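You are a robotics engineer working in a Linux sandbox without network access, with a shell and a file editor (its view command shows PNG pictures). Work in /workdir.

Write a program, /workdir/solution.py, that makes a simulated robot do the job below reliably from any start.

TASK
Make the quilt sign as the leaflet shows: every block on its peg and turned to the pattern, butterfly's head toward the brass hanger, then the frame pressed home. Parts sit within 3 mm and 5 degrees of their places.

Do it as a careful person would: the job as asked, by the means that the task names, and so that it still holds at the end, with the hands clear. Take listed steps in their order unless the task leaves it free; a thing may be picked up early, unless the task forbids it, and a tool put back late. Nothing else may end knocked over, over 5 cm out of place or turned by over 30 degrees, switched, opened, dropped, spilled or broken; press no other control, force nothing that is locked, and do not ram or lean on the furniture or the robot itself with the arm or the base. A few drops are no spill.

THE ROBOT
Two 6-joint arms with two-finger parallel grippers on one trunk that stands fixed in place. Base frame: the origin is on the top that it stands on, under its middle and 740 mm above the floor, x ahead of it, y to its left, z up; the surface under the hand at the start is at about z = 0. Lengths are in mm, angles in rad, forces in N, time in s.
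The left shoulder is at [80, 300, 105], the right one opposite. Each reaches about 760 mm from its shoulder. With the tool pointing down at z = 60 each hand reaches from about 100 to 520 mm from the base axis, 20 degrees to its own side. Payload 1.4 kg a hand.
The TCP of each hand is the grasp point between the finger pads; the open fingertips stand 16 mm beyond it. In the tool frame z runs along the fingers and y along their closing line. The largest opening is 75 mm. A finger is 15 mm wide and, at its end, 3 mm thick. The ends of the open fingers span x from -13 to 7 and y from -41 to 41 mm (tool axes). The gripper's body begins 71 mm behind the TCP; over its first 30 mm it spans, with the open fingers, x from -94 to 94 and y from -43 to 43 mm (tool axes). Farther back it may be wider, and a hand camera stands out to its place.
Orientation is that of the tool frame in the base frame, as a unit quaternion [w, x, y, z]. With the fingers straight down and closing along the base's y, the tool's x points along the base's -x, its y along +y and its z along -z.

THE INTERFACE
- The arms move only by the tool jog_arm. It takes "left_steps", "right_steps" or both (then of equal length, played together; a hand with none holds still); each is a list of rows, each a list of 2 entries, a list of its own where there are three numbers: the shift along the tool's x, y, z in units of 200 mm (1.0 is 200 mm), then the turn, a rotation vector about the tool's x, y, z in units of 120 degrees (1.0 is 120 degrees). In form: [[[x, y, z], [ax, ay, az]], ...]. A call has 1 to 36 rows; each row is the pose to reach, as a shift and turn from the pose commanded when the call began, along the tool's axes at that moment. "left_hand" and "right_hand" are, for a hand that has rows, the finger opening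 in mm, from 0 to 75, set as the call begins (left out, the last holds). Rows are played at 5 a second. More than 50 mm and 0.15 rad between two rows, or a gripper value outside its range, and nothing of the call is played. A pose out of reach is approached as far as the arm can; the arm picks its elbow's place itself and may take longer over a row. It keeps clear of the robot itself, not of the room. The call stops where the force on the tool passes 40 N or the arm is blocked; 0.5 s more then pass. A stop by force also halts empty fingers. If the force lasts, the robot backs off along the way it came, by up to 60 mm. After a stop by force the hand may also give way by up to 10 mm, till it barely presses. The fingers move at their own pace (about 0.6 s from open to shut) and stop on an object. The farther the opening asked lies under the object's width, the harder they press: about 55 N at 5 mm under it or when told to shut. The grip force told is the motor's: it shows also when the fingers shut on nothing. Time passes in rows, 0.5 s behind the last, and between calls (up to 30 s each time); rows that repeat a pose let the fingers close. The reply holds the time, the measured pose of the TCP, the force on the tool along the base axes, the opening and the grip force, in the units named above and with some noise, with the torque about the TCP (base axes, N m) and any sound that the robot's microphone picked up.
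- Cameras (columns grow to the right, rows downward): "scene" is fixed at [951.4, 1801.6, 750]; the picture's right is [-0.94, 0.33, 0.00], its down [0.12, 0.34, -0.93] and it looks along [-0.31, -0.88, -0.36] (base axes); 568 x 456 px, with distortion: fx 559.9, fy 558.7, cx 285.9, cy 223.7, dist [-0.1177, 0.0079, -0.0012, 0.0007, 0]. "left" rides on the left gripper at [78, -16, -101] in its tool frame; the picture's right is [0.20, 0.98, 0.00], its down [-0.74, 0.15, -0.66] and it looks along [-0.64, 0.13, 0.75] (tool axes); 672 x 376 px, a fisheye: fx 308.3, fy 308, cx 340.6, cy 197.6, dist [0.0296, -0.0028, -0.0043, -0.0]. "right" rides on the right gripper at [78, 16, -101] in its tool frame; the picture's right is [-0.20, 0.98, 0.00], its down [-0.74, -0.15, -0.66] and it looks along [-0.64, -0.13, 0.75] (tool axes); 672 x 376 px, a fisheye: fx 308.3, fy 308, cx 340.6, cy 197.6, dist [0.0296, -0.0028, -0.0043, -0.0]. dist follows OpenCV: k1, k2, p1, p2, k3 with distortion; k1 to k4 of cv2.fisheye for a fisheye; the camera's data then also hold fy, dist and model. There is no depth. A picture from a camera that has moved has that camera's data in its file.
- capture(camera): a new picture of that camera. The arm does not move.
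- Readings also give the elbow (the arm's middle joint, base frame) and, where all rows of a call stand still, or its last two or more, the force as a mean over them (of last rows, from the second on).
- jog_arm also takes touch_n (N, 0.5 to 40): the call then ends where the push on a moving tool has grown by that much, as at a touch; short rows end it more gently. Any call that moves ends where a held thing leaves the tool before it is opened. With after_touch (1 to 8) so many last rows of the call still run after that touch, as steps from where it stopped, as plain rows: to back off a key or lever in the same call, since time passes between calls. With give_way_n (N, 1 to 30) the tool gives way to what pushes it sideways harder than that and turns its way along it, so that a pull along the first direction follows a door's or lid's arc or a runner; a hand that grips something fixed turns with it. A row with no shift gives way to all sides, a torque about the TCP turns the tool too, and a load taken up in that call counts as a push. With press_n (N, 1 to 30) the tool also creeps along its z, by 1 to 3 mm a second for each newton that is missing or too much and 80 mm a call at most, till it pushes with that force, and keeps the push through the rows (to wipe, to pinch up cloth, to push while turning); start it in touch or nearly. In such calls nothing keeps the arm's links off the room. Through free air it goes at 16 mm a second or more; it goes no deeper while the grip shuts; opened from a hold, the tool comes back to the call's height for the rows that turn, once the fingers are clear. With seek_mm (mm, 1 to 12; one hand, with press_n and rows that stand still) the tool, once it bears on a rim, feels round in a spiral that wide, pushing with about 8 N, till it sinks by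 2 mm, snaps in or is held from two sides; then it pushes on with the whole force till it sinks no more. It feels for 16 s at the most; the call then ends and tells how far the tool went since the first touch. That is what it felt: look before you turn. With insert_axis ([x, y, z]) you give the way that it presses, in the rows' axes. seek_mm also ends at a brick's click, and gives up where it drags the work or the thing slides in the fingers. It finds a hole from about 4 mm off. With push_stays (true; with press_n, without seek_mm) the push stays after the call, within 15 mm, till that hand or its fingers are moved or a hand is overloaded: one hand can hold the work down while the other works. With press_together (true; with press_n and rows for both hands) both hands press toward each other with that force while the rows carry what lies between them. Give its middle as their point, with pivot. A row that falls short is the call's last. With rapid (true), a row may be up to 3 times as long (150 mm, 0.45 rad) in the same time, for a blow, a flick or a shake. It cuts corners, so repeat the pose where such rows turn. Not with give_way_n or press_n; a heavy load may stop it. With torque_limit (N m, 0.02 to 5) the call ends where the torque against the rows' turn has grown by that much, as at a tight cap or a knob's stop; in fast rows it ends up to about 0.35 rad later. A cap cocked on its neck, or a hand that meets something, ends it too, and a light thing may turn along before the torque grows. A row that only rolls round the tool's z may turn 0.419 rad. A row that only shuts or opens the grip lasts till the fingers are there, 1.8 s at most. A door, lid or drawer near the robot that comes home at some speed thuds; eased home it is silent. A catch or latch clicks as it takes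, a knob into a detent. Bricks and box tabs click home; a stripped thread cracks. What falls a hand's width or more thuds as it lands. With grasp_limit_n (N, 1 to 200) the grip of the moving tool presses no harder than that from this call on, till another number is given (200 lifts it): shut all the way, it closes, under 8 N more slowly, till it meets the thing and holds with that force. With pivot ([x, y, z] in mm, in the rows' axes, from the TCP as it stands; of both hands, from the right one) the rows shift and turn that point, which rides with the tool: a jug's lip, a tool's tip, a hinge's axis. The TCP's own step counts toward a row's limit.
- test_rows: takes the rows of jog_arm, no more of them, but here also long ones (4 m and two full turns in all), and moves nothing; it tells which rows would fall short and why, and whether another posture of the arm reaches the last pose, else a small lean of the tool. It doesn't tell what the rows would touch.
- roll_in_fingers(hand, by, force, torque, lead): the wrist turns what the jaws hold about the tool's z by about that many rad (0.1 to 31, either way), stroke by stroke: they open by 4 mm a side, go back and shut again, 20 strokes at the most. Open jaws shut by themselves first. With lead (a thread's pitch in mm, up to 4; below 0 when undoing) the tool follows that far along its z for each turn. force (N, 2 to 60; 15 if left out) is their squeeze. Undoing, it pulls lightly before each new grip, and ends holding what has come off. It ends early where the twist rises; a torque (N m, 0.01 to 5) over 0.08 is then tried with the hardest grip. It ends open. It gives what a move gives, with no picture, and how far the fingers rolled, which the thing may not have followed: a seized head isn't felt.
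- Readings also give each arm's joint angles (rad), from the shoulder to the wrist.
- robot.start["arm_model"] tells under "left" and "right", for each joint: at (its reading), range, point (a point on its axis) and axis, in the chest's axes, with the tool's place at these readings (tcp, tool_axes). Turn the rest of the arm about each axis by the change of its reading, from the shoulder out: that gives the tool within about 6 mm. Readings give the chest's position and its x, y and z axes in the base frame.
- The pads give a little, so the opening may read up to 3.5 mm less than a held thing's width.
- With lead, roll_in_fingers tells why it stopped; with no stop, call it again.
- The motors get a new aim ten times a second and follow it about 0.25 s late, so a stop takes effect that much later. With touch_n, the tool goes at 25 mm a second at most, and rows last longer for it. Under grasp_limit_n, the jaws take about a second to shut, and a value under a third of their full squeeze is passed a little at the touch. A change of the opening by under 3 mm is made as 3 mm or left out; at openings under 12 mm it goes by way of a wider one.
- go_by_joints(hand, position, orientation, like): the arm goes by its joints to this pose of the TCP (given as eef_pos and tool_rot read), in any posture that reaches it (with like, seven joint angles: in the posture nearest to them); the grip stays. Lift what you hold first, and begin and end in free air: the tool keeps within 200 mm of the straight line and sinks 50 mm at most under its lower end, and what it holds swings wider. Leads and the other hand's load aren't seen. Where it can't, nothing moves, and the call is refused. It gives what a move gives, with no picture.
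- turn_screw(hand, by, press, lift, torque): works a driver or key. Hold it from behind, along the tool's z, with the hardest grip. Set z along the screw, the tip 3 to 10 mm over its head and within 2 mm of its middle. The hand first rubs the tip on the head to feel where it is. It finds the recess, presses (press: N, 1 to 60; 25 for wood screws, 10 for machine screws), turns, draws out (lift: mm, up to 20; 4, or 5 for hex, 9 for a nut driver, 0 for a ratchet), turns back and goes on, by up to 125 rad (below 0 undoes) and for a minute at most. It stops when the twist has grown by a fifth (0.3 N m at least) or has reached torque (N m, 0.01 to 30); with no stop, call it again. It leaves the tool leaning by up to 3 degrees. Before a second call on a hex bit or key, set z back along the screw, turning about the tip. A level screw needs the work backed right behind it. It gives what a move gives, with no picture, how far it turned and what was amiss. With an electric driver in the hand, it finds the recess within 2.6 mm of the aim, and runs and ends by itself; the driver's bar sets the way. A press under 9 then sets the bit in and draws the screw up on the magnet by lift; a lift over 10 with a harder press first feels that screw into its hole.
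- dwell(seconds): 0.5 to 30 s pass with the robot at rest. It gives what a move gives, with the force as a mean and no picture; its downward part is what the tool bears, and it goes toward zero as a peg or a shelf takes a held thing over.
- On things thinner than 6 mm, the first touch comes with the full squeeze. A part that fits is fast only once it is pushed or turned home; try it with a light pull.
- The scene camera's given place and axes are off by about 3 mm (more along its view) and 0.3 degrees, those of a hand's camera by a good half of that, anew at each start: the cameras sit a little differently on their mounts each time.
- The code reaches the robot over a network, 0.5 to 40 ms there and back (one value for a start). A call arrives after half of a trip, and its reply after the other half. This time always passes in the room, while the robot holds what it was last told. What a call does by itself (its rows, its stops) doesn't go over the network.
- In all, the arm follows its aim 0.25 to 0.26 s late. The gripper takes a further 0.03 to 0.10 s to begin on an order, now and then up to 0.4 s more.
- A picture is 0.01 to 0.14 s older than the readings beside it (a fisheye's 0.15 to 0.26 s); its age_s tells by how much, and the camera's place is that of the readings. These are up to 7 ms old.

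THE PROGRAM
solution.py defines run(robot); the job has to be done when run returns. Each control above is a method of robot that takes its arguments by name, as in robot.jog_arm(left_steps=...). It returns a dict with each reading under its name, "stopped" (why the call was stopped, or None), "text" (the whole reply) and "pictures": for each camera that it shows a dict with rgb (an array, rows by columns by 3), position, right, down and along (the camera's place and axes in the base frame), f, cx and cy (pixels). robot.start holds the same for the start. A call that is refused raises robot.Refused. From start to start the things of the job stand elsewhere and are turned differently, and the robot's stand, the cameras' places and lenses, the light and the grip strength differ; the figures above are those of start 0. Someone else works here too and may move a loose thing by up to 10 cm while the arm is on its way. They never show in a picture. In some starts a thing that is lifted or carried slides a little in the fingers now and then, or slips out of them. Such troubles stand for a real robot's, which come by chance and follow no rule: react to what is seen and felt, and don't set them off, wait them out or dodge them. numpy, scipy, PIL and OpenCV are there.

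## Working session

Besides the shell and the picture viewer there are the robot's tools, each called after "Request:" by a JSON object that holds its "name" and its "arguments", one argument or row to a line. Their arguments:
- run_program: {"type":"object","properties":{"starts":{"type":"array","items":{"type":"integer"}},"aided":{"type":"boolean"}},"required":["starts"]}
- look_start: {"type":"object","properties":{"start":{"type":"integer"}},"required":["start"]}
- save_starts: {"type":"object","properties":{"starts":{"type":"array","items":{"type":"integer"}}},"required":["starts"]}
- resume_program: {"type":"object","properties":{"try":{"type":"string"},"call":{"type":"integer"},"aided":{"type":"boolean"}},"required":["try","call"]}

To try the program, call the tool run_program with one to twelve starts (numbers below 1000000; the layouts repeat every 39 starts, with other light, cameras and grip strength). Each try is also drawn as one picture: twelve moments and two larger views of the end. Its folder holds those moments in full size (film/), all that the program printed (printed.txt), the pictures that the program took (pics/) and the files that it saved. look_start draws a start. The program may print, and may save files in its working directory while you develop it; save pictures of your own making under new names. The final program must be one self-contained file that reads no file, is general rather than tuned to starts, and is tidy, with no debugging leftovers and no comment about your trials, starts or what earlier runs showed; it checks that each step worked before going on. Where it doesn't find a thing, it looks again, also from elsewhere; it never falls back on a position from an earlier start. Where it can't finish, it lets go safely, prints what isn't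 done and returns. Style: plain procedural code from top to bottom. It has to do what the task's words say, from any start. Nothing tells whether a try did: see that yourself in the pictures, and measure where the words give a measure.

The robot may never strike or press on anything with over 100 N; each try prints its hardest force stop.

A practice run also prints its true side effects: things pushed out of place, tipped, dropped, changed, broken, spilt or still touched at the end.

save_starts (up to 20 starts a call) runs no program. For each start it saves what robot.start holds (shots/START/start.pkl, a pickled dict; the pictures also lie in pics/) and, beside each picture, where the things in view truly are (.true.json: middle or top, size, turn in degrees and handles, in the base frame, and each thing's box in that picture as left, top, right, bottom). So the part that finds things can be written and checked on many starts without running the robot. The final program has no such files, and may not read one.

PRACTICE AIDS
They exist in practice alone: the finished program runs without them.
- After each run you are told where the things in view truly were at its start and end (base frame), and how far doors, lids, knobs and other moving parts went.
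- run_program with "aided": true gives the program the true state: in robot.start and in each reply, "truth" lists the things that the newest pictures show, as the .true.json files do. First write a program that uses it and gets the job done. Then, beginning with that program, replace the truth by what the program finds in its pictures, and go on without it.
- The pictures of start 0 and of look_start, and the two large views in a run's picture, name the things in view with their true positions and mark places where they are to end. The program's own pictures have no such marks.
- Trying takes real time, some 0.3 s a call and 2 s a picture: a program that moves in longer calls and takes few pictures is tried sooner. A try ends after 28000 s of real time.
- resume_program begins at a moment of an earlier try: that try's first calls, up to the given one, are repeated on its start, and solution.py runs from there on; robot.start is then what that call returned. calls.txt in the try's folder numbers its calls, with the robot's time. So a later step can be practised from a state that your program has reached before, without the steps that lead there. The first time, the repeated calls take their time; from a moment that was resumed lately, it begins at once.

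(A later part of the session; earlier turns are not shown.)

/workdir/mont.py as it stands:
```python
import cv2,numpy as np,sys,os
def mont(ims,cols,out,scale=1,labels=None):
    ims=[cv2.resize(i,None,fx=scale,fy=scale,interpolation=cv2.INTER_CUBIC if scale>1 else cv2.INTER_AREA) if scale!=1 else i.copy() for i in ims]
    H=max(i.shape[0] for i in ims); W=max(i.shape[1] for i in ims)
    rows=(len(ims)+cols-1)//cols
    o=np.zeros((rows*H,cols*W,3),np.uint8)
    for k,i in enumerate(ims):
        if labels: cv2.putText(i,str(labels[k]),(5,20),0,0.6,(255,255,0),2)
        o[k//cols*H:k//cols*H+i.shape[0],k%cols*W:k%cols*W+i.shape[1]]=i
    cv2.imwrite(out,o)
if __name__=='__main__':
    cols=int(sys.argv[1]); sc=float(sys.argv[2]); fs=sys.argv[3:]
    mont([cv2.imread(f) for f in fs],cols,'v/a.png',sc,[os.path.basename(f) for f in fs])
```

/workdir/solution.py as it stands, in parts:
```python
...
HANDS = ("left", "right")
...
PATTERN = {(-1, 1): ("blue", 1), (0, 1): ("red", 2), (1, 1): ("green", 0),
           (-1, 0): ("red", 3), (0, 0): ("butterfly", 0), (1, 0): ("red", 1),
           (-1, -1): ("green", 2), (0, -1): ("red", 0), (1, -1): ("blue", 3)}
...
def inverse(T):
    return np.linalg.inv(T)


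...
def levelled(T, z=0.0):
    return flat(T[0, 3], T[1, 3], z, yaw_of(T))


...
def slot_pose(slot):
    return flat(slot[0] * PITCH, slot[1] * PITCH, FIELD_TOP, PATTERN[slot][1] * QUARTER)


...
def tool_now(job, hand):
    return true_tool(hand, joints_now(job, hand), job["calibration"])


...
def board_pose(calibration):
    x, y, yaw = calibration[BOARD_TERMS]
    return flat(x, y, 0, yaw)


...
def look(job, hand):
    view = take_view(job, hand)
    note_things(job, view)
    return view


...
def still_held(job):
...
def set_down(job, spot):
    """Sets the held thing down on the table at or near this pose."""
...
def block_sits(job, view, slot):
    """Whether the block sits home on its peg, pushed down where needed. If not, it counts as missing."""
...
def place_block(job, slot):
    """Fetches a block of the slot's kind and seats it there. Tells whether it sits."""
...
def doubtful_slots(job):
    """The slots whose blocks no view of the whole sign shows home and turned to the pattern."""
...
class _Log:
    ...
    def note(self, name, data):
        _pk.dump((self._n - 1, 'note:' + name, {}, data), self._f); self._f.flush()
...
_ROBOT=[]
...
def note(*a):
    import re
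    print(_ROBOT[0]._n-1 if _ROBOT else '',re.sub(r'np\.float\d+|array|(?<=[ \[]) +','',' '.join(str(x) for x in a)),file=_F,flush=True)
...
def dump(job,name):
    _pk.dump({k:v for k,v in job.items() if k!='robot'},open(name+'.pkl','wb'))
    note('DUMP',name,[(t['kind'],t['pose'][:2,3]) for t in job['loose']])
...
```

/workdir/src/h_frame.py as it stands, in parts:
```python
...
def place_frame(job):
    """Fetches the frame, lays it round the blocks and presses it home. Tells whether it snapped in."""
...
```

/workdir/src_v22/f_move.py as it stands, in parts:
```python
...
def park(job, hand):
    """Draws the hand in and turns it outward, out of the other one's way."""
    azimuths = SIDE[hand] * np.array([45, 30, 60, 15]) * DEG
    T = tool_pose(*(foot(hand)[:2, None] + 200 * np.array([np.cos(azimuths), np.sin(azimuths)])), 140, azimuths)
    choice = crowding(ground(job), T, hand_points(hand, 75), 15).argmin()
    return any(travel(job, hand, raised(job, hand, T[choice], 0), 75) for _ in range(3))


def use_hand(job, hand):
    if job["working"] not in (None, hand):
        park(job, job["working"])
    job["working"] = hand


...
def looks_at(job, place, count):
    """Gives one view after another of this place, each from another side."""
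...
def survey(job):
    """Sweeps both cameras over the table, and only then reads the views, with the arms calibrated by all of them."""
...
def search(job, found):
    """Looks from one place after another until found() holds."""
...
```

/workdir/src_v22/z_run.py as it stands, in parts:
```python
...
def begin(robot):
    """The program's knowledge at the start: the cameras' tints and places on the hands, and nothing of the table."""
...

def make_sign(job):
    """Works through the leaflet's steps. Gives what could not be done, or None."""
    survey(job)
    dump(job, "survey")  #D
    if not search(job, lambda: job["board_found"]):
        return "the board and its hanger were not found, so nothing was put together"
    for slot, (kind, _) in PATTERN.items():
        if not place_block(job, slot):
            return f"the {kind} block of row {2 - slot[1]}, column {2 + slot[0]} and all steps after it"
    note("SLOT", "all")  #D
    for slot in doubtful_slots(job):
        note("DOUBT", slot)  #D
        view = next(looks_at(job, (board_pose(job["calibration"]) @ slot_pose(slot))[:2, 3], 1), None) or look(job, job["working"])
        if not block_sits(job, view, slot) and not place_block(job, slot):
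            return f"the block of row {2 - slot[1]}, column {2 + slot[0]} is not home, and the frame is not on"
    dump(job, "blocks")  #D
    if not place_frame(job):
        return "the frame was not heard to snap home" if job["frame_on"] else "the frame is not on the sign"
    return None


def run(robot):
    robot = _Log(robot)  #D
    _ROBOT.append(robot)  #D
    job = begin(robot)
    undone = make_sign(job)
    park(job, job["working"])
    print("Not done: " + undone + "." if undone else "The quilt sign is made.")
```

```bash
cd /workdir; cat src/h_frame.py; cat dev/logwrap.py dev/debug.py dev/fault.py; cat dev/dig.py; cd dev; python3 dig.py 025 | head -150
```

```text
# ---------------------------------------------------------------- the frame

def put_over_blocks(job, seat):
    """Lowers the held frame round the blocks until it is just over the board. Tells whether it may be let go there."""
    held = job["held"]
    hand, B = held["hand"], board_pose(job["calibration"])
    if not any(travel(job, hand, raised(job, hand, B @ seat @ held["grip"], 62)) or not job["held"] for _ in range(2)):
        return False
    for _ in range(6):
        if not still_held(job) or not settle(job, hand, B @ flat(0, 0, 42) @ seat @ held["grip"], 2, 4) or not still_held(job):
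            return False
        view = look(job, hand)
        B, miss = board_seen(job, view), held_against(job, view, seat)
        note("  above frame", miss[:3], np.degrees(miss[3:]))  #D
        if not held["seen"] or reach_margin(job, hand, B @ seat @ held["grip"]) < 0:
            return False
        if np.hypot(*miss[:2]) > 2.5 or np.linalg.norm(miss[3:]) > 1.5 * DEG:
            continue
        for z in (18, 7):
            move(job, hand, B @ flat(0, 0, z) @ seat @ held["grip"], 4, shake=True)
            if not still_held(job):
                return False
        miss = held_against(job, look(job, hand), seat)
        note("  lowered frame", miss[:3], np.degrees(miss[3:]))  #D
        if miss[2] < 13 and np.hypot(*miss[:2]) < 4:
            return True
    return False


def frame_miss(job, view):
    """The frame's pose as seen from its seat on the board, as a shift and a turn; None where it isn't seen there."""
    seat = inverse(camera_of(job, view)) @ board_seen(job, view) @ FRAME_SEAT
    blocks = [box(seat @ inverse(FRAME_SEAT), PITCH + BLOCK_HALF - 4, SIGN_TOP - 2)]
    fits = [fit_thing(view, "frame", seat @ flat(0, 0, z), spread(3, 5, 2, 2), (5, 2.5, 1.2, 0.7), blocks) for z in (1, 7)]
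    fit = max(fits, key=lambda f: f["share"])
    note("  frame", round(fit["share"], 2), fit["count"], mmdeg(inverse(seat) @ fit["pose"]))  #D
    return to_step(inverse(seat) @ fit["pose"]) if fit["good"] else None


def plan_press(job):
    """A pose for each hand with its shut fingertips on the frame, opposite one another and each on its own side."""
    B, heights, best = board_pose(job["calibration"]), ground(job), (np.inf, None)
    headings, tilts = (a.ravel() for a in np.meshgrid(np.arange(0, 360, 15) * DEG, TILTS[:5]))
    for skew in range(-45, 46, 15):
        across = turn(2, skew * DEG)[:, 1]
        spot = across * FRAME_WALL / abs(across @ B[:3, :3]).max()
        total, poses = abs(skew) / 30, {}
        for hand in HANDS:
            T = tool_pose(*(B[:3, 3] + SIDE[hand] * spot + [0, 0, RIM_TOP + FRAME_TOP]), headings, tilts)
            points = T[:, None, :3, 3] + np.einsum("kij,nj->kni", T[:, :3, :3], hand_points(hand, 0))
            room = SIDE[hand] * (points - B[:3, 3]) @ across
            cost = pose_cost(job, hand, flat(0, 0, 6) @ T, heights, 0) + np.clip(25 - room.min(1), 0, None) / 6 + 8 * tilts ** 2
            cost += np.where(reach_margin(job, hand, flat(0, 0, -70) @ T) > 0, 0, 10)
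            total, poses[hand] = total + cost.min(), T[cost.argmin()]
        best = min(best, (total, poses), key=lambda option: option[0])
    note("PRESS", round(best[0], 1), [(apply(T, TIP), np.degrees(np.arccos(-T[2, 2]))) for T in best[1].values()])  #D
    return best[1]


def press_frame(job):
    """Pushes the frame straight down with both hands, harder step by step, until it snaps home."""
    poses, depth, push = plan_press(job), dict.fromkeys(HANDS, 0), dict.fromkeys(HANDS, 0)
    if poses is None:
        return
    hands = sorted(HANDS, key=lambda h: h != job["working"])
    for hand in hands:
        travel(job, hand, raised(job, hand, poses[hand], 30), 0)
        look(job, hand)
    tips_off = lambda hand: tips_miss(job, hand, poses[hand])[0]
    if all(settle(job, hand, flat(0, 0, 10) @ poses[hand], 2.5, 4) and tips_off(hand) < 5 for hand in hands):
        while not job["snapped"]:
            hand = min(hands, key=lambda h: push[h] + depth[h] / 10)
            depth[hand] += 8
            if push[hand] > 28 or depth[hand] > 90 or not move(job, hand, flat(0, 0, -depth[hand]) @ poses[hand], 5):
                break
            push[hand] = force_now(job, hand)[2]
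            if tips_off(hand) > 8:
                break
    for hand in hands:
        move(job, hand, flat(0, 0, 22) @ poses[hand])
    park(job, hands[1])
    rise(job, hands[0], 40, 75)


def frame_lies(job, view, proud):
    """Whether the frame lies round the blocks, at most so far over its seat."""
    miss = frame_miss(job, view)
    if miss is None:
        misses = (frame_miss(job, other) for other in looks_at(job, board_pose(job["calibration"])[:2, 3], 3))
        miss = next((m for m in misses if m is not None), None)
    return miss is not None and np.hypot(*miss[:2]) < 4 and miss[2] + FRAME_HALF * np.hypot(*miss[3:5]) / 2 < proud


def place_frame(job):
    """Fetches the frame, lays it round the blocks and presses it home. Tells whether it snapped in."""
    seats, found_there = np.array([FRAME_SEAT @ flat(0, 0, 0, k * QUARTER) for k in range(4)]), False
    note("SLOT", "frame")  #D
    for _ in range(MOST_MOVES):
        job["snapped"] = False
        found_there = not found_there and lying_at(job, "frame", FRAME_SEAT, 4)
        if found_there:
            job["frame_on"] = True
            view = look(job, job["working"])
        else:
            plan = next_move(job, "frame", seats)
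            if plan is None:
                return False
            if not fetch(job, plan):
                continue
            if not put_over_blocks(job, inverse(board_pose(job["calibration"])) @ plan["goal"]):
                put_back(job, plan)
                continue
            job["frame_on"], job["held"] = True, None
            view = let_go(job, plan["hand"], 36)
        dump(job, "frame")  #D
        if frame_lies(job, view, 12):
            for _ in range(3):
                if not job["snapped"]:
                    press_frame(job)
            if frame_lies(job, look(job, job["working"]), 5) or job["snapped"]:
                return job["snapped"]
        job["frame_on"] = False
        mark_missing(job, "frame", board_pose(job["calibration"]) @ FRAME_SEAT)
    return False

import pickle as _pk, time as _tm
class _Log:
    def __init__(self, robot):
        self._r = robot; self.start = robot.start; self.Refused = robot.Refused; self._n = 0
        self._f = open('log.pkl', 'wb'); self._put('start', {}, robot.start)
    def _put(self, name, kw, r):
        _pk.dump((self._n, name, kw, r), self._f); self._f.flush(); self._n += 1
    def note(self, name, data):
        _pk.dump((self._n - 1, 'note:' + name, {}, data), self._f); self._f.flush()
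    def __getattr__(self, name):
        fn = getattr(self._r, name)
        def call(**kw):
            r = fn(**kw); self._put(name, kw, r); return r
        return call

np.set_printoptions(precision=1,suppress=True,linewidth=250)
_ROBOT=[]
_F=open('notes.txt','w')
def note(*a):
    import re
    print(_ROBOT[0]._n-1 if _ROBOT else '',re.sub(r'np\.float\d+|array|(?<=[ \[]) +','',' '.join(str(x) for x in a)),file=_F,flush=True)
def mmdeg(T):
    e=to_step(T); return np.r_[e[:3],np.degrees(e[3:])]
def report(job,h,tag,T):
    r=job['reading']; N=tool_now(job,h)
    note(tag,h[0],'t',r['clock'],'tip',apply(N,TIP),'err',apply(N,TIP)-apply(T,TIP),round(np.degrees(np.linalg.norm(to_step(inverse(T)@N)[3:])),1),'F',r[h+'_ft_force'],'gap',r[h+'_finger_gap'],('STOP '+r['stopped']) if r['stopped'] else '',[l[:170] for l in r['text'].split('\n') if l and not l.startswith(('clock','left_','right_','chest','right joints','left joints'))] or '')
def dump(job,name):
    _pk.dump({k:v for k,v in job.items() if k!='robot'},open(name+'.pkl','wb'))
    note('DUMP',name,[(t['kind'],t['pose'][:2,3]) for t in job['loose']])
def snap(job):
    d={k:v for k,v in job.items() if k not in ('robot','heights','reading')}
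    d['reading']={k:v for k,v in job['reading'].items() if k not in ('pictures','truth')}
    _ROBOT[0].note('job',d)

_follow=follow; _FS={'rng':None,'episode':None,'mode':None,'n':0,'frames':0}
def follow(job,hand,joints,gap=None):
    S=_FS
    if S['rng'] is None: S['rng']=np.random.default_rng(int(abs(job['robot'].start['left_eef_pos'][0]*1000+job['robot'].start['right_eef_pos'][1]*10)))
    rng=S['rng']; held=job['held']
    if not held or gap is not None or not held['seen']: return _follow(job,hand,joints,gap)
    if S['episode'] is not held:
        S['episode']=held; fr=held['kind']=='frame'
        S['mode']=rng.choice(['board','board','board'] if fr else ['board','tumble','tumble','end']) if (S['frames']<1 if fr else rng.random()<0.35 and S['n']<5) else None
        if held['kind']=='butterfly' and S.get('bf',0)<1: S['mode']='tumble'; S['bf']=S.get('bf',0)+1
    if S['mode']:
        joints=np.asarray(joints); P=(inverse(board_pose(job['calibration']))@true_tool(hand,joints,job['calibration'])@inverse(held['grip']))[:,:3,3]
        over=np.where(abs(P[:,:2]).max(1)<(190 if held['kind']=='frame' else 105))[0]
        if len(over):
            k=over[-1] if S['mode']=='end' else rng.choice(over)
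            if not _follow(job,hand,joints[:k+1]): return False
            if S['mode']=='tumble':
                T=flat(0,0,15)@true_tool(hand,joints[k],job['calibration']); o=T@from_step(np.r_[0,0,0,0,rng.choice([-1,1])*rng.uniform(25,45)*DEG,0])
                if reach_margin(job,hand,o)>0 and -o[2,2]>0.6:
                    q=joints_for(job,hand,o); _follow(job,hand,in_rows(hand,[joints[k],joints_for(job,hand,T),q],20,0.1)); joints=joints.copy(); joints[k]=q
            _follow(job,hand,[joints[k]]*3,gap_now(job,hand)+9); _follow(job,hand,[joints[k]]*4,0)
            job['command'][hand]=joints[k]
            note('FAULT',held['kind'],P[k]); S['mode']=None; S['frames' if held['kind']=='frame' else 'n']+=1
            return False
    return _follow(job,hand,joints,gap)
import sys,re,glob
for d in sys.argv[1:]:
  for dd in sorted(glob.glob('/workdir/runs/'+d+'*')):
    print('==',dd.split('/')[-1]); line=''; last=None
    for l in open(dd+'/notes.txt'):
        w=l.split(); n=w[0]; tag=w[1]
        if tag=='SLOT': print(line); line=f"{n} {''.join(w[2:])}"
        elif tag=='PLAN':
            m=re.match(r'\d+ PLAN (\w+) (\w+) (\w+) (\S+) \[(.*?)\] \[(.*?)\] (\S+) (\w+)',l)
            line+=f" |{n} {m[1][:2]} {m[2][0]}{float(m[7]):.0f}{'' if m[3]=='True' else '>'}{'~' if m[8]=='True' else ''} c{float(m[4]):.0f} {','.join(str(round(float(x))) for x in m[5].split())}: "
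        elif tag=='pregrasp': line+='p'
        elif tag=='grip': line+='' if ' True ' in l else f' GRIP?{n} '
        elif tag=='above': line+='a'
        elif tag=='lowered': line+='L'+str(round(float(re.findall(r'\[(.*?)\]',l)[0].split()[2])))
        elif tag=='check': line+='k'
        elif tag=='fingers': line+=' f'+str(round(float(re.search(r'gap (\S+)',l)[1])))+' '
        elif tag=='frame': line+=' fr'+w[2]
        elif tag=='MISSING': line+=f" M{n}{'-' if l.strip().endswith('[]') else '+'}"
        elif tag=='SEARCH': line+='s'
        elif tag.isupper() and tag!='DUMP': line+=f' {tag}@{n}'
        if 'STOP' in l: line+=f' STOP{n}'
        if 'heard' in l: line+=' '+re.search(r'heard: ([^\']*)',l)[1][:12]+f'@{n}'
        if 'out of reach' in l: line+=f' SHORT{n}'
    print(line)
== 025_start40

28 (-1,1) |28 bl l0 c1 392,281: p f47 aL1 f57 k
51 (0,1) |51 re l0 c1 256,352: p f47 aL2 f57 k
72 (1,1) |72 gr l0 c1 152,-84: p f47  FAULT@85 LOST@86 f72  M90+k
91 (-1,0) |91 re l0 c2 485,206: p f47 aL2 f57 k
112 (0,0) |112 bu l0 c1 340,429: p f47  FAULT@126 LOST@127 f72  M131- M134+ |134 bu l0>~ c6 277,132: ppp f47  f72  |163 bu l0 c1 173,-25: p f47 aL7 f57 k
184 (1,0) |184 re l20> c6 82,66: p f47  f72  |203 re r0 c1 150,0: p f47 aL6 f57 k
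226 (-1,-1) |226 gr l10 c6 516,439: pp f47 aL7 f57 k
251 (0,-1)s |254 re r0> c6 305,-201: p f47  f72  |275 re l0 c1 225,-75: p f47 aL5 f57 k
298 (1,-1) |298 bl l30> c7 600,346: p f47  f72  |317 bl l0 c1 478,274: pp f47  FAULT@333 LOST@334 f72  M338+ |338 bl r180>~ c33 143,92: p f47  f72  M359- M362+ |362 bl r140>~ c28 127,25: p f72  |377 bl r140>~ c31 126,25: p f47  f72  M396- M399+ |399 bl l70>~ c7 126,24: p f48  f72  |420 bl l0 c1 145,-28: pp f47  FAULT@435 LOST@436 f72  M440+k
441 allkkkkkkkkkk
447 frame |447 fr r0 c2 548,-61: p f22  FAULT@462 LOST@463 f44  M467+ |467 fr r0~ c1 359,20: p f22 aL9 f36  fr0.88 PRESS@489 snap@499 fr0.9
== 025_start54

28 (-1,1) |28 bl l0> c8 389,95: pp f47  f72  |53 bl l10 c4 349,176: p f47  FAULT@66 LOST@67 f72  |71 bl r10 c4 405,23:  |76 bl l10 c4 399,82: pp f47 aL1 f57 k
101 (0,1) |101 re r0 c1 259,40: p f47  FAULT@117 LOST@118 f72  M122+ |122 re r0>~ c6 299,-46: p f47  FAULT@135 LOST@136 f72  M140+ |140 re l0>~ c14 269,-84: p f47  FAULT@155 LOST@156 f72  M160+ |160 re l0>~ c22 189,0: p f47  f72  |179 re r0 c1 369,-251: p f47 aL5 f57 k
202 (1,1) |202 gr r0 c1 386,-366: p f47 aL7 f57 k
223 (-1,0) |223 re r0 c1 151,102: pp f47  FAULT@238 LOST@239 f72  M243+ |243 re l140>~ c32 325,56: p f47  f72  M264- M267+ |267 re l70>~ c6 347,94: p f47  f72  |286 re l0 c1 357,93: p f47 aL2 f57 k
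307 (0,0) |307 bu r0 c3 251,132: p f47  FAULT@323 LOST@324 f72  M328- |331 bu l10 c5 353,144: p f47 aL8 f57 k
354 (1,0) |354 re r0 c4 536,-400: pp f47 aL6 f57 k
379 (-1,-1) |379 gr l0 c2 138,-12: p f47 aL1 f57 k
402 (0,-1) |402 re r30> c9 33,140: ppp f47  f72  |429 re r0 c1 124,52: p f47 aL7 f57 k
450 (1,-1) |450 bl l20> c7 495,30: p f47  f72  |471 bl r0 c1 276,99: p f47 aL6 f57 k
494 allkkkkkkkkk
497 frame |497 fr r0 c2 584,-182: p f22  FAULT@510 LOST@511 f44  M515+ |515 fr r0~ c1 381,-157: p f22 aaL8 f36  fr0.9 PRESS@540 snap@551 fr0.88
== 025_start56

28 (-1,1) |28 bl l0 c1 286,380: p f47 aL2 f57 k
51 (0,1) |51 re l0 c1 356,434: p f47 aL7 f57 k
72 (1,1) |72 gr l0 c1 177,74: pp f47 aL6 f57 k
95 (-1,0) |95 re l0 c1 320,-24: p f47  FAULT@108 LOST@109 f72  M113+k
114 (0,0)sssssssssssssss |154 bu l0 c1 483,329:  SWING@156p f47  FAULT@170 LOST@171 f72  M175+ |175 bu l0>~ c9 389,210: p f47  FAULT@188 LOST@189 f72  M193+ |193 bu l145>~ c29 223,83: p f48  f72  M212- M215+ |215 bu l75>~ c6 226,53: p f48  f72  |234 bu l0 c1 226,46: p f47 aL6 f57 k
255 (1,0) |255 re l0 c1 257,-89: pp f47  FAULT@271 LOST@272 f72  M276- M279+ |279 re r0>~ c5 276,128: p f47  f72  |302 re l0 c1 223,77: p f47 aL6 f57 k
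325 (-1,-1) |325 gr l10 c4 495,471: p f47 aL8 f57 k
347 (0,-1) |347 re l38> c12 619,521: p f48  f72  |366 re l0 c1 477,399: p f47 aL5 f57 k
388 (1,-1) |388 bl l30> c7 577,305: p f47  f72  |408 bl l0 c1 475,376: pp f47 aL8 f57 k
432 allkkkkkkkkkk
438 frame |438 fr l30 c6 590,1: p f22  FAULT@451 LOST@452 f44  M456+ |456 fr l20~ c3 465,126: p f22 aL12 f36  fr0.94 PRESS@478 snap@488 fr0.95
== 025_start61

28 (-1,1) |28 bl r0 c3 350,51: p f47 aL4 f57 k
50 (0,1) |50 re r0 c1 396,-274: p f47  FAULT@63 LOST@64 f72  |68 re r0 c2 168,96: p f47 aL6 f57 k
90 (1,1) |90 gr r0 c1 285,-374: p f47 aL7 f57 k
111 (-1,0) |111 re r0 c3 351,-237: p f47 aL6 f57 k
132 (0,0) |132 bu l10 c5 344,234: p f47  FAULT@148 LOST@149 f72  M153- M156+ |156 bu r0>~ c8 297,-100: ppp f47  f72  |187 bu r0 c1 300,-302: p f47 aL6 f57 k
208 (1,0) |208 re r10 c5 510,-420: p f47  FAULT@222 LOST@223 f72  M227+ |227 re r0>~ c5 338,-155:  M233+ |233 re r10>~ c5 338,-158: p f47  f72  |252 re r0 c1 327,-300: p f47 aL7 f57 k
273 (-1,-1) |273 gr l0 c1 246,138: p f47  FAULT@288 LOST@289 f72  M293+k
294 (0,-1) |294 re l30> c10 490,96: p f48  f72  |313 re l0 c2 349,99: p f47 aL7 f57 k
334 (1,-1) |334 bl l0> c6 430,177: p f47  f72  |353 bl r0 c1 299,101: p f47 aL7 f57 k
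376 allkkkkkkkkk
379 frame |379 fr r10 c2 587,-241: p f22  FAULT@392 LOST@393 f44  M397+ |397 fr r0~ c1 383,-112: p f22 aL7 f36  fr0.92 PRESS@420 snap@430 fr0.92
== 025_start62

28 (-1,1) |28 bl l10 c4 532,196: pp f47 aL2 f57 k
55 (0,1) |55 re l0 c1 423,215: p f47 aL2 f57 k
76 (1,1) |76 gr l20> c6 570,301: p f47  f72  |96 gr l0 c2 524,224: pp f47 aL6 f57 k
121 (-1,0) |121 re r10> c6 113,31: pp f47  f72  |144 re l0 c1 200,-49: p f47 aL2 f57 k
167 (0,0) |167 bu l0 c2 343,400: p f47  FAULT@180 LOST@181 f72  M185+ |185 bu l0>~ c6 263,242: p f47  FAULT@198 LOST@199 f72  M203+ |203 bu l180>~ c33 358,240: p f47  f72  M222+ |222 bu l140>~ c28 401,301: p f47  f72  M241- M244- M247- M250+ |250 bu l80>~ c6 400,298: p f47  f72  |269 bu l0 c1 397,300: pp f47  FAULT@284 LOST@285 f72  M289- M292+ |292 bu l75>~ c8 270,148: p f47  f72  |311 bu l0 c1 400,292: p f47 aL7 f57 k
333 (1,0) |333 re l0 c4 535,430: p f47 aL7 f57 k
354 (-1,-1) |354 gr l30> c11 84,-147: pp f47  f72  |376 gr l0 c1 176,-28: p f47 aL2 f57 k
397 (0,-1) |397 re r10> c6 190,-191: p f47  f72  |418 re l0 c1 224,-98: p f47 aL7 f57 k
441 (1,-1) |441 bl l0 c2 209,455: p f47  FAULT@454 LOST@455 f72  M459+ |459 bl l10>~ c7 157,158: p f47  f72  |478 bl l0 c1 148,0: p f47 aL5 f57 k
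499 allkkkkkkkkk
502 frame |502 fr r0 c2 486,-103: p f22  FAULT@517 LOST@518 f44  M522- M525+ |525 fr l10~ c2 337,96: p f22 aL9 f36  fr0.89 PRESS@550 snap@560 fr0.95
== 025_start65

28 (-1,1) |28 bl r0 c1 129,120: pp f47 aL2 f57 k
52 (0,1) |52 re r0 c1 341,-258: p f47 aL7 f57 k
73 (1,1) |73 gr r0 c1 336,-336: p f47 aL7 f57 k
94 (-1,0) |94 re r0 c1 152,14: p f47  FAULT@107 LOST@108 f72  M112+ |112 re l0>~ c6 246,12:  |117 re r0 c1 221,119: p f47 aL6 f57 k
141 (0,0) |141 bu l10 c4 434,62: pp f47  FAULT@160 LOST@161 f72  M165+ |165 bu r0>~ c9 341,-72: p f47  f72  |186 bu r0 c1 325,-300: p f47 aL7 f57 k
208 (1,0) |208 re r0 c1 533,-296: pp f47 aL6 f57 k
231 (-1,-1) |231 gr r0 c1 348,41: pp f47  FAULT@246 LOST@247 f72  M251+ |251 gr l40>~ c4 307,-17: p f47  f72  |272 gr l0 c1 247,151: p f47 aL1 f57 k
293 (0,-1) |293 re r0 c3 263,38: p f47  FAULT@308 LOST@309 f72  M313+ |313 re l0>~ c10 236,-114: p f47  FAULT@328 LOST@329 f72  M333+ |333 re l0>~ c13 199,-20: p f47  f72  |352 re r0 c1 149,75: p f47 aL6 f57 k
375 (1,-1) |375 bl l0> c6 432,153: p f47  f72  |397 bl r0 c1 299,99: p f47 aL6 f57 k
421 allkkkkkkkkkk
427 frame |427 fr r10 c2 577,-92: p f22  FAULT@440 LOST@441 f44  M445- M448+ |448 fr r20~ c3 467,-96: p f22 aL12 f36  fr0.86 PRESS@470 snap@480 fr0.96
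== 025_start74

28 (-1,1) |28 bl l0 c1 427,309: p f47  FAULT@44 LOST@45 f72  M49+ |49 bl l10>~ c6 394,116: p f47  f72  |68 bl l0 c1 477,198: p f47  FAULT@82 LOST@83 f72  M87+ |87 bl l170>~ c34 522,167: p f47  f72  M106+ |106 bl l140>~ c29 425,275: p f47  f72  M125- M128- M131- M134- M137- M140+ |140 bl l85>~ c8 427,276: p f47  f72  |159 bl l0 c1 424,269: p f47  FAULT@172 LOST@173 f72  M177+ |177 bl l20>~ c38 378,83: p f47  f72  |196 bl l0 c1 452,249: p f47  FAULT@209 LOST@210 f72  M214+k
215 (0,1) |215 re l0 c1 201,-48: p f47 aL7 f57 k
236 (1,1) |236 gr l0 c1 166,41: p f47 aL6 f57 k
257 (-1,0) |257 re l0 c1 228,320: p f47 aL6 f57 k
278 (0,0) |278 bu l0 c2 378,439: p f47  SWING@287 FAULT@294 LOST@295 f72  M299+ |299 bu r135>~ c25 234,113: p f47  f72  M320+ |320 bu l70>~ c8 123,23: p f47  f72  |341 bu l0 c2 121,25: p f47 aL5 f57 k
362 (1,0) |362 re r0 c1 250,-115:  |367 re r0 c1 300,-164: p f47 aL7 f57 k
388 (-1,-1) |388 gr l10 c6 540,394: p f47 aL8 f57 k
411 (0,-1) |411 re l20> c6 570,190: p f47  f72  |430 re l0 c1 501,199: p f47 aL7 f57 k
451 (1,-1) |451 bl l0 c1 326,352: p f47 aL6 f57 k
472 allkkkkkkkkkk
478 frame |478 fr r0 c2 466,-92: p f22  FAULT@493 LOST@494 f44  M498+ |498 fr r0~ c1 403,4: p f22 aaL10 f36  fr0.88 PRESS@522 snap@532 fr0.97
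== 025_start75

28 (-1,1) |28 bl l0 c1 426,234: p f47 aL1 f57 k
51 (0,1) |51 re l0 c1 260,-74: p f47 aL4 f57 k
72 (1,1) |72 gr l0 c1 242,307: p f47 aL7 f57 k
93 (-1,0) |93 re l0 c1 329,342: pp f47 aL7 f57 k
116 (0,0) |116 bu l20> c6 563,322: p f47  f72  |136 bu l0 c1 451,249: pp f47 aL7 f57 k
159 (1,0) |159 re r0 c5 111,17:  f72  |171 re l0 c1 189,-49: p f47 aL7 f57 k
194 (-1,-1) |194 gr r0> c6 260,-195: p f47  f72  |215 gr l0 c1 225,-76: p f47 aL1 f57 k
238 (0,-1) |238 re l30> c11 534,146: pp f47  f72  |260 re l0 c1 451,249: p f47 aL6 f57 k
281 (1,-1) |281 bl l0 c2 272,417: p f47 aL6 f57 k
302 allkkkkkkkkk
305 frame |305 fr r0 c2 494,-99: p f21  FAULT@320 LOST@321 f45  M325+ |325 fr l0~ c0 297,130: p f21 aaL8 f36  fr0.92 PRESS@352 snap@362 fr0.91
```

```bash
cd /workdir; cp -r src src_v25; python3 - <<'EOF'
p='src/z_run.py'
s=open(p).read()
a=s.index('def make_sign(job):')
s=s[:a]+'''def make_sign(job):
    """Works through the leaflet's steps in their order, up to the first that can't be done."""
    survey(job)
    dump(job, "survey")  #D
    if not search(job, lambda: job["board_found"]):
        return
    for slot in PATTERN:
        if not place_block(job, slot):
            return
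    note("SLOT", "all")  #D
    for slot in doubtful_slots(job):
        note("DOUBT", slot)  #D
        place = (board_pose(job["calibration"]) @ slot_pose(slot))[:2, 3]
        view = next(looks_at(job, place, 1), None) or look(job, job["working"])
        if not block_sits(job, view, slot) and not place_block(job, slot):
            return
    dump(job, "blocks")  #D
    place_frame(job)


def clear_hands(job):
    """Sets down what is still held, and takes both hands away from the sign."""
    if still_held(job):
        held = job["held"]
        set_down(job, levelled(tool_now(job, held["hand"]) @ inverse(held["grip"])))
    for hand in working_first(job):
        park(job, hand)


def left_undone(job):
    undone = [] if job["board_found"] else ["finding the board"]
    for (column, row), (kind, _) in PATTERN.items():
        if (column, row) not in job["placed"]:
            undone.append(f"the {kind} block in row {2 - row}, column {2 + column}")
    if not job["frame_on"]:
        undone.append("laying the frame on")
    if not (job["frame_on"] and job["snapped"]):
        undone.append("pressing the frame home")
    return undone


def run(robot):
    robot = _Log(robot)  #D
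    _ROBOT.append(robot)  #D
    job = begin(robot)
    for stage in (make_sign, clear_hands):
        try:
            stage(job)
        except (robot.Refused, np.linalg.LinAlgError, cv2.error, ValueError) as error:
            import traceback; note("ERROR", traceback.format_exc().replace("\\n", " | "))  #D
            print("Had to break off:", error)
    undone = left_undone(job)
    print("Not done: " + "; ".join(undone) + "." if undone else "The quilt sign is made.")
'''
open(p,'w').write(s)
for p in ['src/f_move.py','src/h_frame.py']:
    s=open(p).read()
    s=s.replace('sorted(HANDS, key=lambda h: h != job["working"])','working_first(job)')
    if 'f_move' in p:
        s=s.replace('''def use_hand(job, hand):''','''def working_first(job):
    return sorted(HANDS, key=lambda hand: hand != job["working"])


def use_hand(job, hand):''')
    open(p,'w').write(s)
EOF
cat > final.sh <<'EOF'
#!/bin/bash
cd /workdir; cat src/*.py | grep -v '#D$' > solution.py; python3 -m py_compile solution.py && rm -rf __pycache__
EOF
chmod +x final.sh; ./final.sh; wc solution.py; python3 -m pyflakes solution.py; awk 'length>120' solution.py | wc -l; awk 'length>130' solution.py | wc -l; grep -n 'note(\|report(\|snap(\|dump(' solution.py
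python3 - <<'EOF'
import ast,re,collections
s=open('/workdir/solution.py').read(); t=ast.parse(s)
names=collections.Counter(n.id for n in ast.walk(t) if isinstance(n,ast.Name) and isinstance(n.ctx,ast.Load))
for n in t.body:
    ds=[n.name] if isinstance(n,ast.FunctionDef) else [x.id for tt in n.targets for x in ast.walk(tt) if isinstance(x,ast.Name)] if isinstance(n,ast.Assign) else []
    for d in ds:
        if not names[d]: print('unused',d)
    if isinstance(n,ast.FunctionDef):
        st={x.id for x in ast.walk(n) if isinstance(x,ast.Name) and isinstance(x.ctx,ast.Store)}|{a.arg for a in n.args.args}
        ld={x.id for x in ast.walk(n) if isinstance(x,ast.Name) and isinstance(x.ctx,ast.Load)}
        u=st-ld-{'_'}
        if u: print(n.name,'unused local',u)
EOF
```

```text
 1928 12892 95386 solution.py
36
5
unused run
python3.13: No module named pyflakes
```

```bash
cd /workdir; ls runs | tail -12; ls runs/025_start75; du -sh runs; df -h /workdir | tail -1; cat dev/lib.py dev/util.py | head -80; which black autopep8 yapf
```

```text
024_start54
024_start65
024_start70
024_start74
025_start40
025_start54
025_start56
025_start61
025_start62
025_start65
025_start74
025_start75
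blocks.pkl
calls.txt
film
film.png
frame.pkl
log.pkl
notes.txt
pics
printed.txt
solution.py
survey.pkl
6.9G	runs
/dev/vda        252G  8.7G   73G  11% /
import glob,sys
from util import *
for _f in sorted(glob.glob('/workdir/src/*.py')): exec(compile(open(_f).read(),_f,'exec'))
def campose(pic):
    return pose(Rotation.from_matrix(np.array([pic['right'],pic['down'],pic['along']]).T).as_matrix(),pic['position'])
def draw(view,items,k=2,mask=True):
    im=cv2.resize(view['image'].astype(np.uint8)[...,::-1],None,fx=k,fy=k,interpolation=cv2.INTER_CUBIC)
    if mask:
        c,_=cv2.findContours(cv2.resize(view['clear'].astype(np.uint8),None,fx=k,fy=k,interpolation=0),cv2.RETR_LIST,cv2.CHAIN_APPROX_NONE); cv2.drawContours(im,c,-1,(255,128,0),1)
    for it in items:
        T,model=it[:2]; e=model(inverse(T)[:3,3])
        if len(it)>2: e=unhidden(e,inverse(T)[:3,3],[(inverse(T)@B,h) for B,h in it[2]])
        if not len(e): continue
        ins,found,px,n=find_edges(view,moved_edges(T,e),0.6,mask)
        pr=project(view,apply(T,e[:,:3])); ok=found&(np.linalg.norm(pr-px,axis=1)<0.9)
        for p,a,b in zip(pr,ins,ok):
            if a: cv2.circle(im,(int((p[0]+.5)*k),int((p[1]+.5)*k)),1,(0,255,0) if b else (255,0,255),-1)
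    return im
note=report=snap=dump=lambda *a:None
def mmdeg(T):
    e=to_step(T); return np.r_[e[:3],np.degrees(e[3:])]
class Fake:
    def __init__(s,r): s.r=r
    def capture(s,camera): return s.r
def jobs(d):
    """call number -> job as it stood when that picture was taken"""
    L=load(d); R={n:r for n,name,kw,r in L if name=='capture'}; out={}
    for n,name,kw,r in L:
        if name=='note:job':
            r['robot']=Fake(R[n]); r['hand']=list(R[n]['pictures'])[0]; r['truth']=R[n].get('truth'); r['heights']=np.zeros(MAP_SHAPE,int); out[n]=r
    return out
import pickle,numpy as np,cv2,sys
sys.path.insert(0,'/workdir')
from mont import mont
from scipy.spatial.transform import Rotation as Rot
np.set_printoptions(precision=2,suppress=True,linewidth=200)
def load(run):
    import glob
    d=glob.glob(f'/workdir/runs/{run:03d}_*')[0] if isinstance(run,int) else run
    out=[]
    with open(d+'/log.pkl','rb') as f:
        while True:
            try: out.append(pickle.load(f))
            except (EOFError,pickle.UnpicklingError): break
    return out
def shot(s): return pickle.load(open(f'/workdir/shots/{s}/start.pkl','rb'))
def pics(d,ns):
    L={n:r for n,name,kw,r in load(d) if name=='capture'}
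    return [list(L[n]['pictures'].values())[0]['rgb'][...,::-1] for n in ns]which: no black in (/usr/local/sbin:/usr/local/bin:/usr/sbin:/usr/bin:/sbin:/bin)
which: no autopep8 in (/usr/local/sbin:/usr/local/bin:/usr/sbin:/usr/bin:/sbin:/bin)
which: no yapf in (/usr/local/sbin:/usr/local/bin:/usr/sbin:/usr/bin:/sbin:/bin)
```

```bash
cd /workdir; for f in src/*.py; do awk -v f=$f 'length>120 && !/#D$/ {print f":"NR": "$0}' $f; done
```

```text
src/b_vision.py:134:         parts = [edge(a, b, 2, DARKER, 0.5, 0.3) for line in (wing, wing[::-1] * [-1, 1, 1]) for a, b in zip(line, line[1:])]
src/b_vision.py:202:         side = [edge([a, -a, top], [a, a, top], 24, outer, margin=0.04), edge([b, b, top], [b, -b, top], 20, inner, margin=0.05)]
src/b_vision.py:240:     Gives the pose, what the picture tells of it, the number of edge points in sight, and the share and number that fit."""
src/b_vision.py:363:     """A fit of the frame, of a block by its pattern or of a block's mere body, which also tells whether it is to be trusted."""
src/b_vision.py:491:     for half, height, angle, axes in ((BLOCK_TOP / 2, 2 * BLOCK_HALF, QUARTER, (0,)), (BLOCK_HALF, BLOCK_TOP, np.pi, (0, 1))):
src/b_vision.py:500:                     coloured = layer_at(view, "body", corners(*box(fit["pose"] @ flat(0, 0, 3), BLOCK_HALF - 5, BLOCK_TOP - 6), 0), boxes)
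src/b_vision.py:507:     """Turns the fit of a block's body over where its paint says so. It isn't trusted unless a broad side is in sight."""
src/b_vision.py:512:     return dict(fit, pose=T if painted else T @ over, good=fit["good"] and inverse(T)[2, 3] - BLOCK_TOP > 0.12 * fit["range"])
src/c_arm.py:72:     rods.append((upper[..., None, :3, 3], upper[..., None, :3, 3] + UPPER_ARM * upper[..., None, :3, 2], UPPER_ARM_RADIUS))
src/c_arm.py:144:     return pose(turn(2, heading) @ turn(1, -np.asarray(tilt)) @ DOWN, np.stack(np.broadcast_arrays(x, y, z), -1)) @ flat(*-TIP)
src/d_world.py:70:         if not (in_hand or on_board) and table_around(view, fit["pose"]) > 0.3 and calibrate(job, hand, view["joints"], fit):
src/d_world.py:84:     """The board's fit in this view, or None. As its pegs repeat, only a view of most of it may put it far from its known place."""
src/d_world.py:119:         fits = [fit_thing(view, held["kind"], tips @ slide @ inverse(tips) @ guess, spread(5, 5, 8, 8), (6, 4, 2.5, 1.2, 0.7))
src/d_world.py:145:     rest["body"] = np.where(covered, view["butterfly" if kind == "butterfly" else "cream"] * (0.4 + 0.6 * painted), view["body"])
src/d_world.py:152:     seats = [B @ slot_pose(slot) @ flat(0, 0, 0, k * QUARTER) for slot in PATTERN if slot not in job["placed"] for k in range(4)]
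src/d_world.py:181:     fits = [f for f in fits if f["good"] and f["share"] > 0.72 and f["range"] < 350 and borne(job, kind, camera @ f["pose"])]
src/d_world.py:225:     askew = fit["kind"] == "body" or may_lean and (T[2, 3] > 6 or lean_of(T) > (2.5 if thing["kind"] == "frame" else 7) * DEG)
src/e_plan.py:37:     cost[ok] = (3 * np.clip(1 - margin[ok] / 0.12, 0, 1) + 0.2 * abs(q[ok][:, 5]) + 8 * np.clip(-q[ok][:, 1] - 0.25, 0, 1)
src/e_plan.py:84:     put = np.array([pose_cost(job, hand, flat(0, 0, 10) @ goals[:, None] @ grips, heights, gap) for hand in HANDS]) + costs[:, 1]
src/e_plan.py:88:         total = pick[:, None] + put + apart(thing["pose"], goals[0]) / 300 + 100 * (thing["askew"] and thing["kind"] != "frame")
src/e_plan.py:91:             best = {"cost": total.min(), "thing": thing, "hand": HANDS[h], "grip": grips[g], "goal": goals[goal], "direct": True}
src/e_plan.py:111:     """A move that sets a toppled block down so that it falls face up, or else on edge, or at least in the open. Or None."""
src/e_plan.py:172:             cost = 5 * crowding(heights, T, points, clearance).sum() + 3 * np.clip(8 - body_room(hand, q), 0, None).sum()
src/f_move.py:96:     stations = [job["command"][hand]] + [raised(job, hand, T, height) + job["bias"][hand] for height in (min(by, 25), by)]
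src/g_work.py:33:     return thing["seen"] and apart(thing["pose"], planned) < within and abs(yaw_of(inverse(planned) @ thing["pose"])) < 10 * DEG
src/g_work.py:65:             job["held"] = {"kind": kind, "hand": hand, "grip": grip, "moves": thing["moves"], "toppled": is_toppled(thing), "seen": False}
src/g_work.py:109:     if still_held(job) and settle(job, hand, flat(0, 0, 6 + DROOP[sort] / 2) @ spot @ held["grip"], 5, 4) and still_held(job):
src/g_work.py:133:     """Carries out the plan as far as the table goes. Tells whether the thing is then in the hand, ready for its seat."""
src/g_work.py:144:         if np.hypot(*T[:2, 3]) < 5 and T[2, 3] < 11 and lean_of(T) < 12 * DEG and abs(wrap(yaw_of(T), 2 * np.pi / turns)) < 7 * DEG:
src/g_work.py:170:     if not any(travel(job, hand, raised(job, hand, B @ place(0, 2.5) @ held["grip"], 42)) or not job["held"] for _ in range(2)):
src/g_work.py:193:             if miss[2] < PEG_SHOULDER - FIELD_TOP + (1.3 if np.hypot(*miss[:2]) < 1.3 else 0.4) and np.hypot(*miss[:2]) < 3:
src/g_work.py:221:     costs = np.array([pose_cost(job, hand, T, ground(job), 0) + 4 * tilts + 2 * (hand != job["working"]) for hand in HANDS])
src/g_work.py:226:     if np.isfinite(costs.min()) and travel(job, hand, raised(job, hand, T[k], 30), 0) and settle(job, hand, flat(0, 0, 10) @ T[k], 4, 5):
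src/h_frame.py:11:         if not still_held(job) or not settle(job, hand, B @ flat(0, 0, 42) @ seat @ held["grip"], 2, 4) or not still_held(job):
src/h_frame.py:35:     fits = [fit_thing(view, "frame", seat @ flat(0, 0, z), spread(3, 5, 2, 2), (5, 2.5, 1.2, 0.7), blocks) for z in (1, 7)]
src/h_frame.py:53:             cost = pose_cost(job, hand, flat(0, 0, 6) @ T, heights, 0) + np.clip(25 - room.min(1), 0, None) / 6 + 8 * tilts ** 2
```

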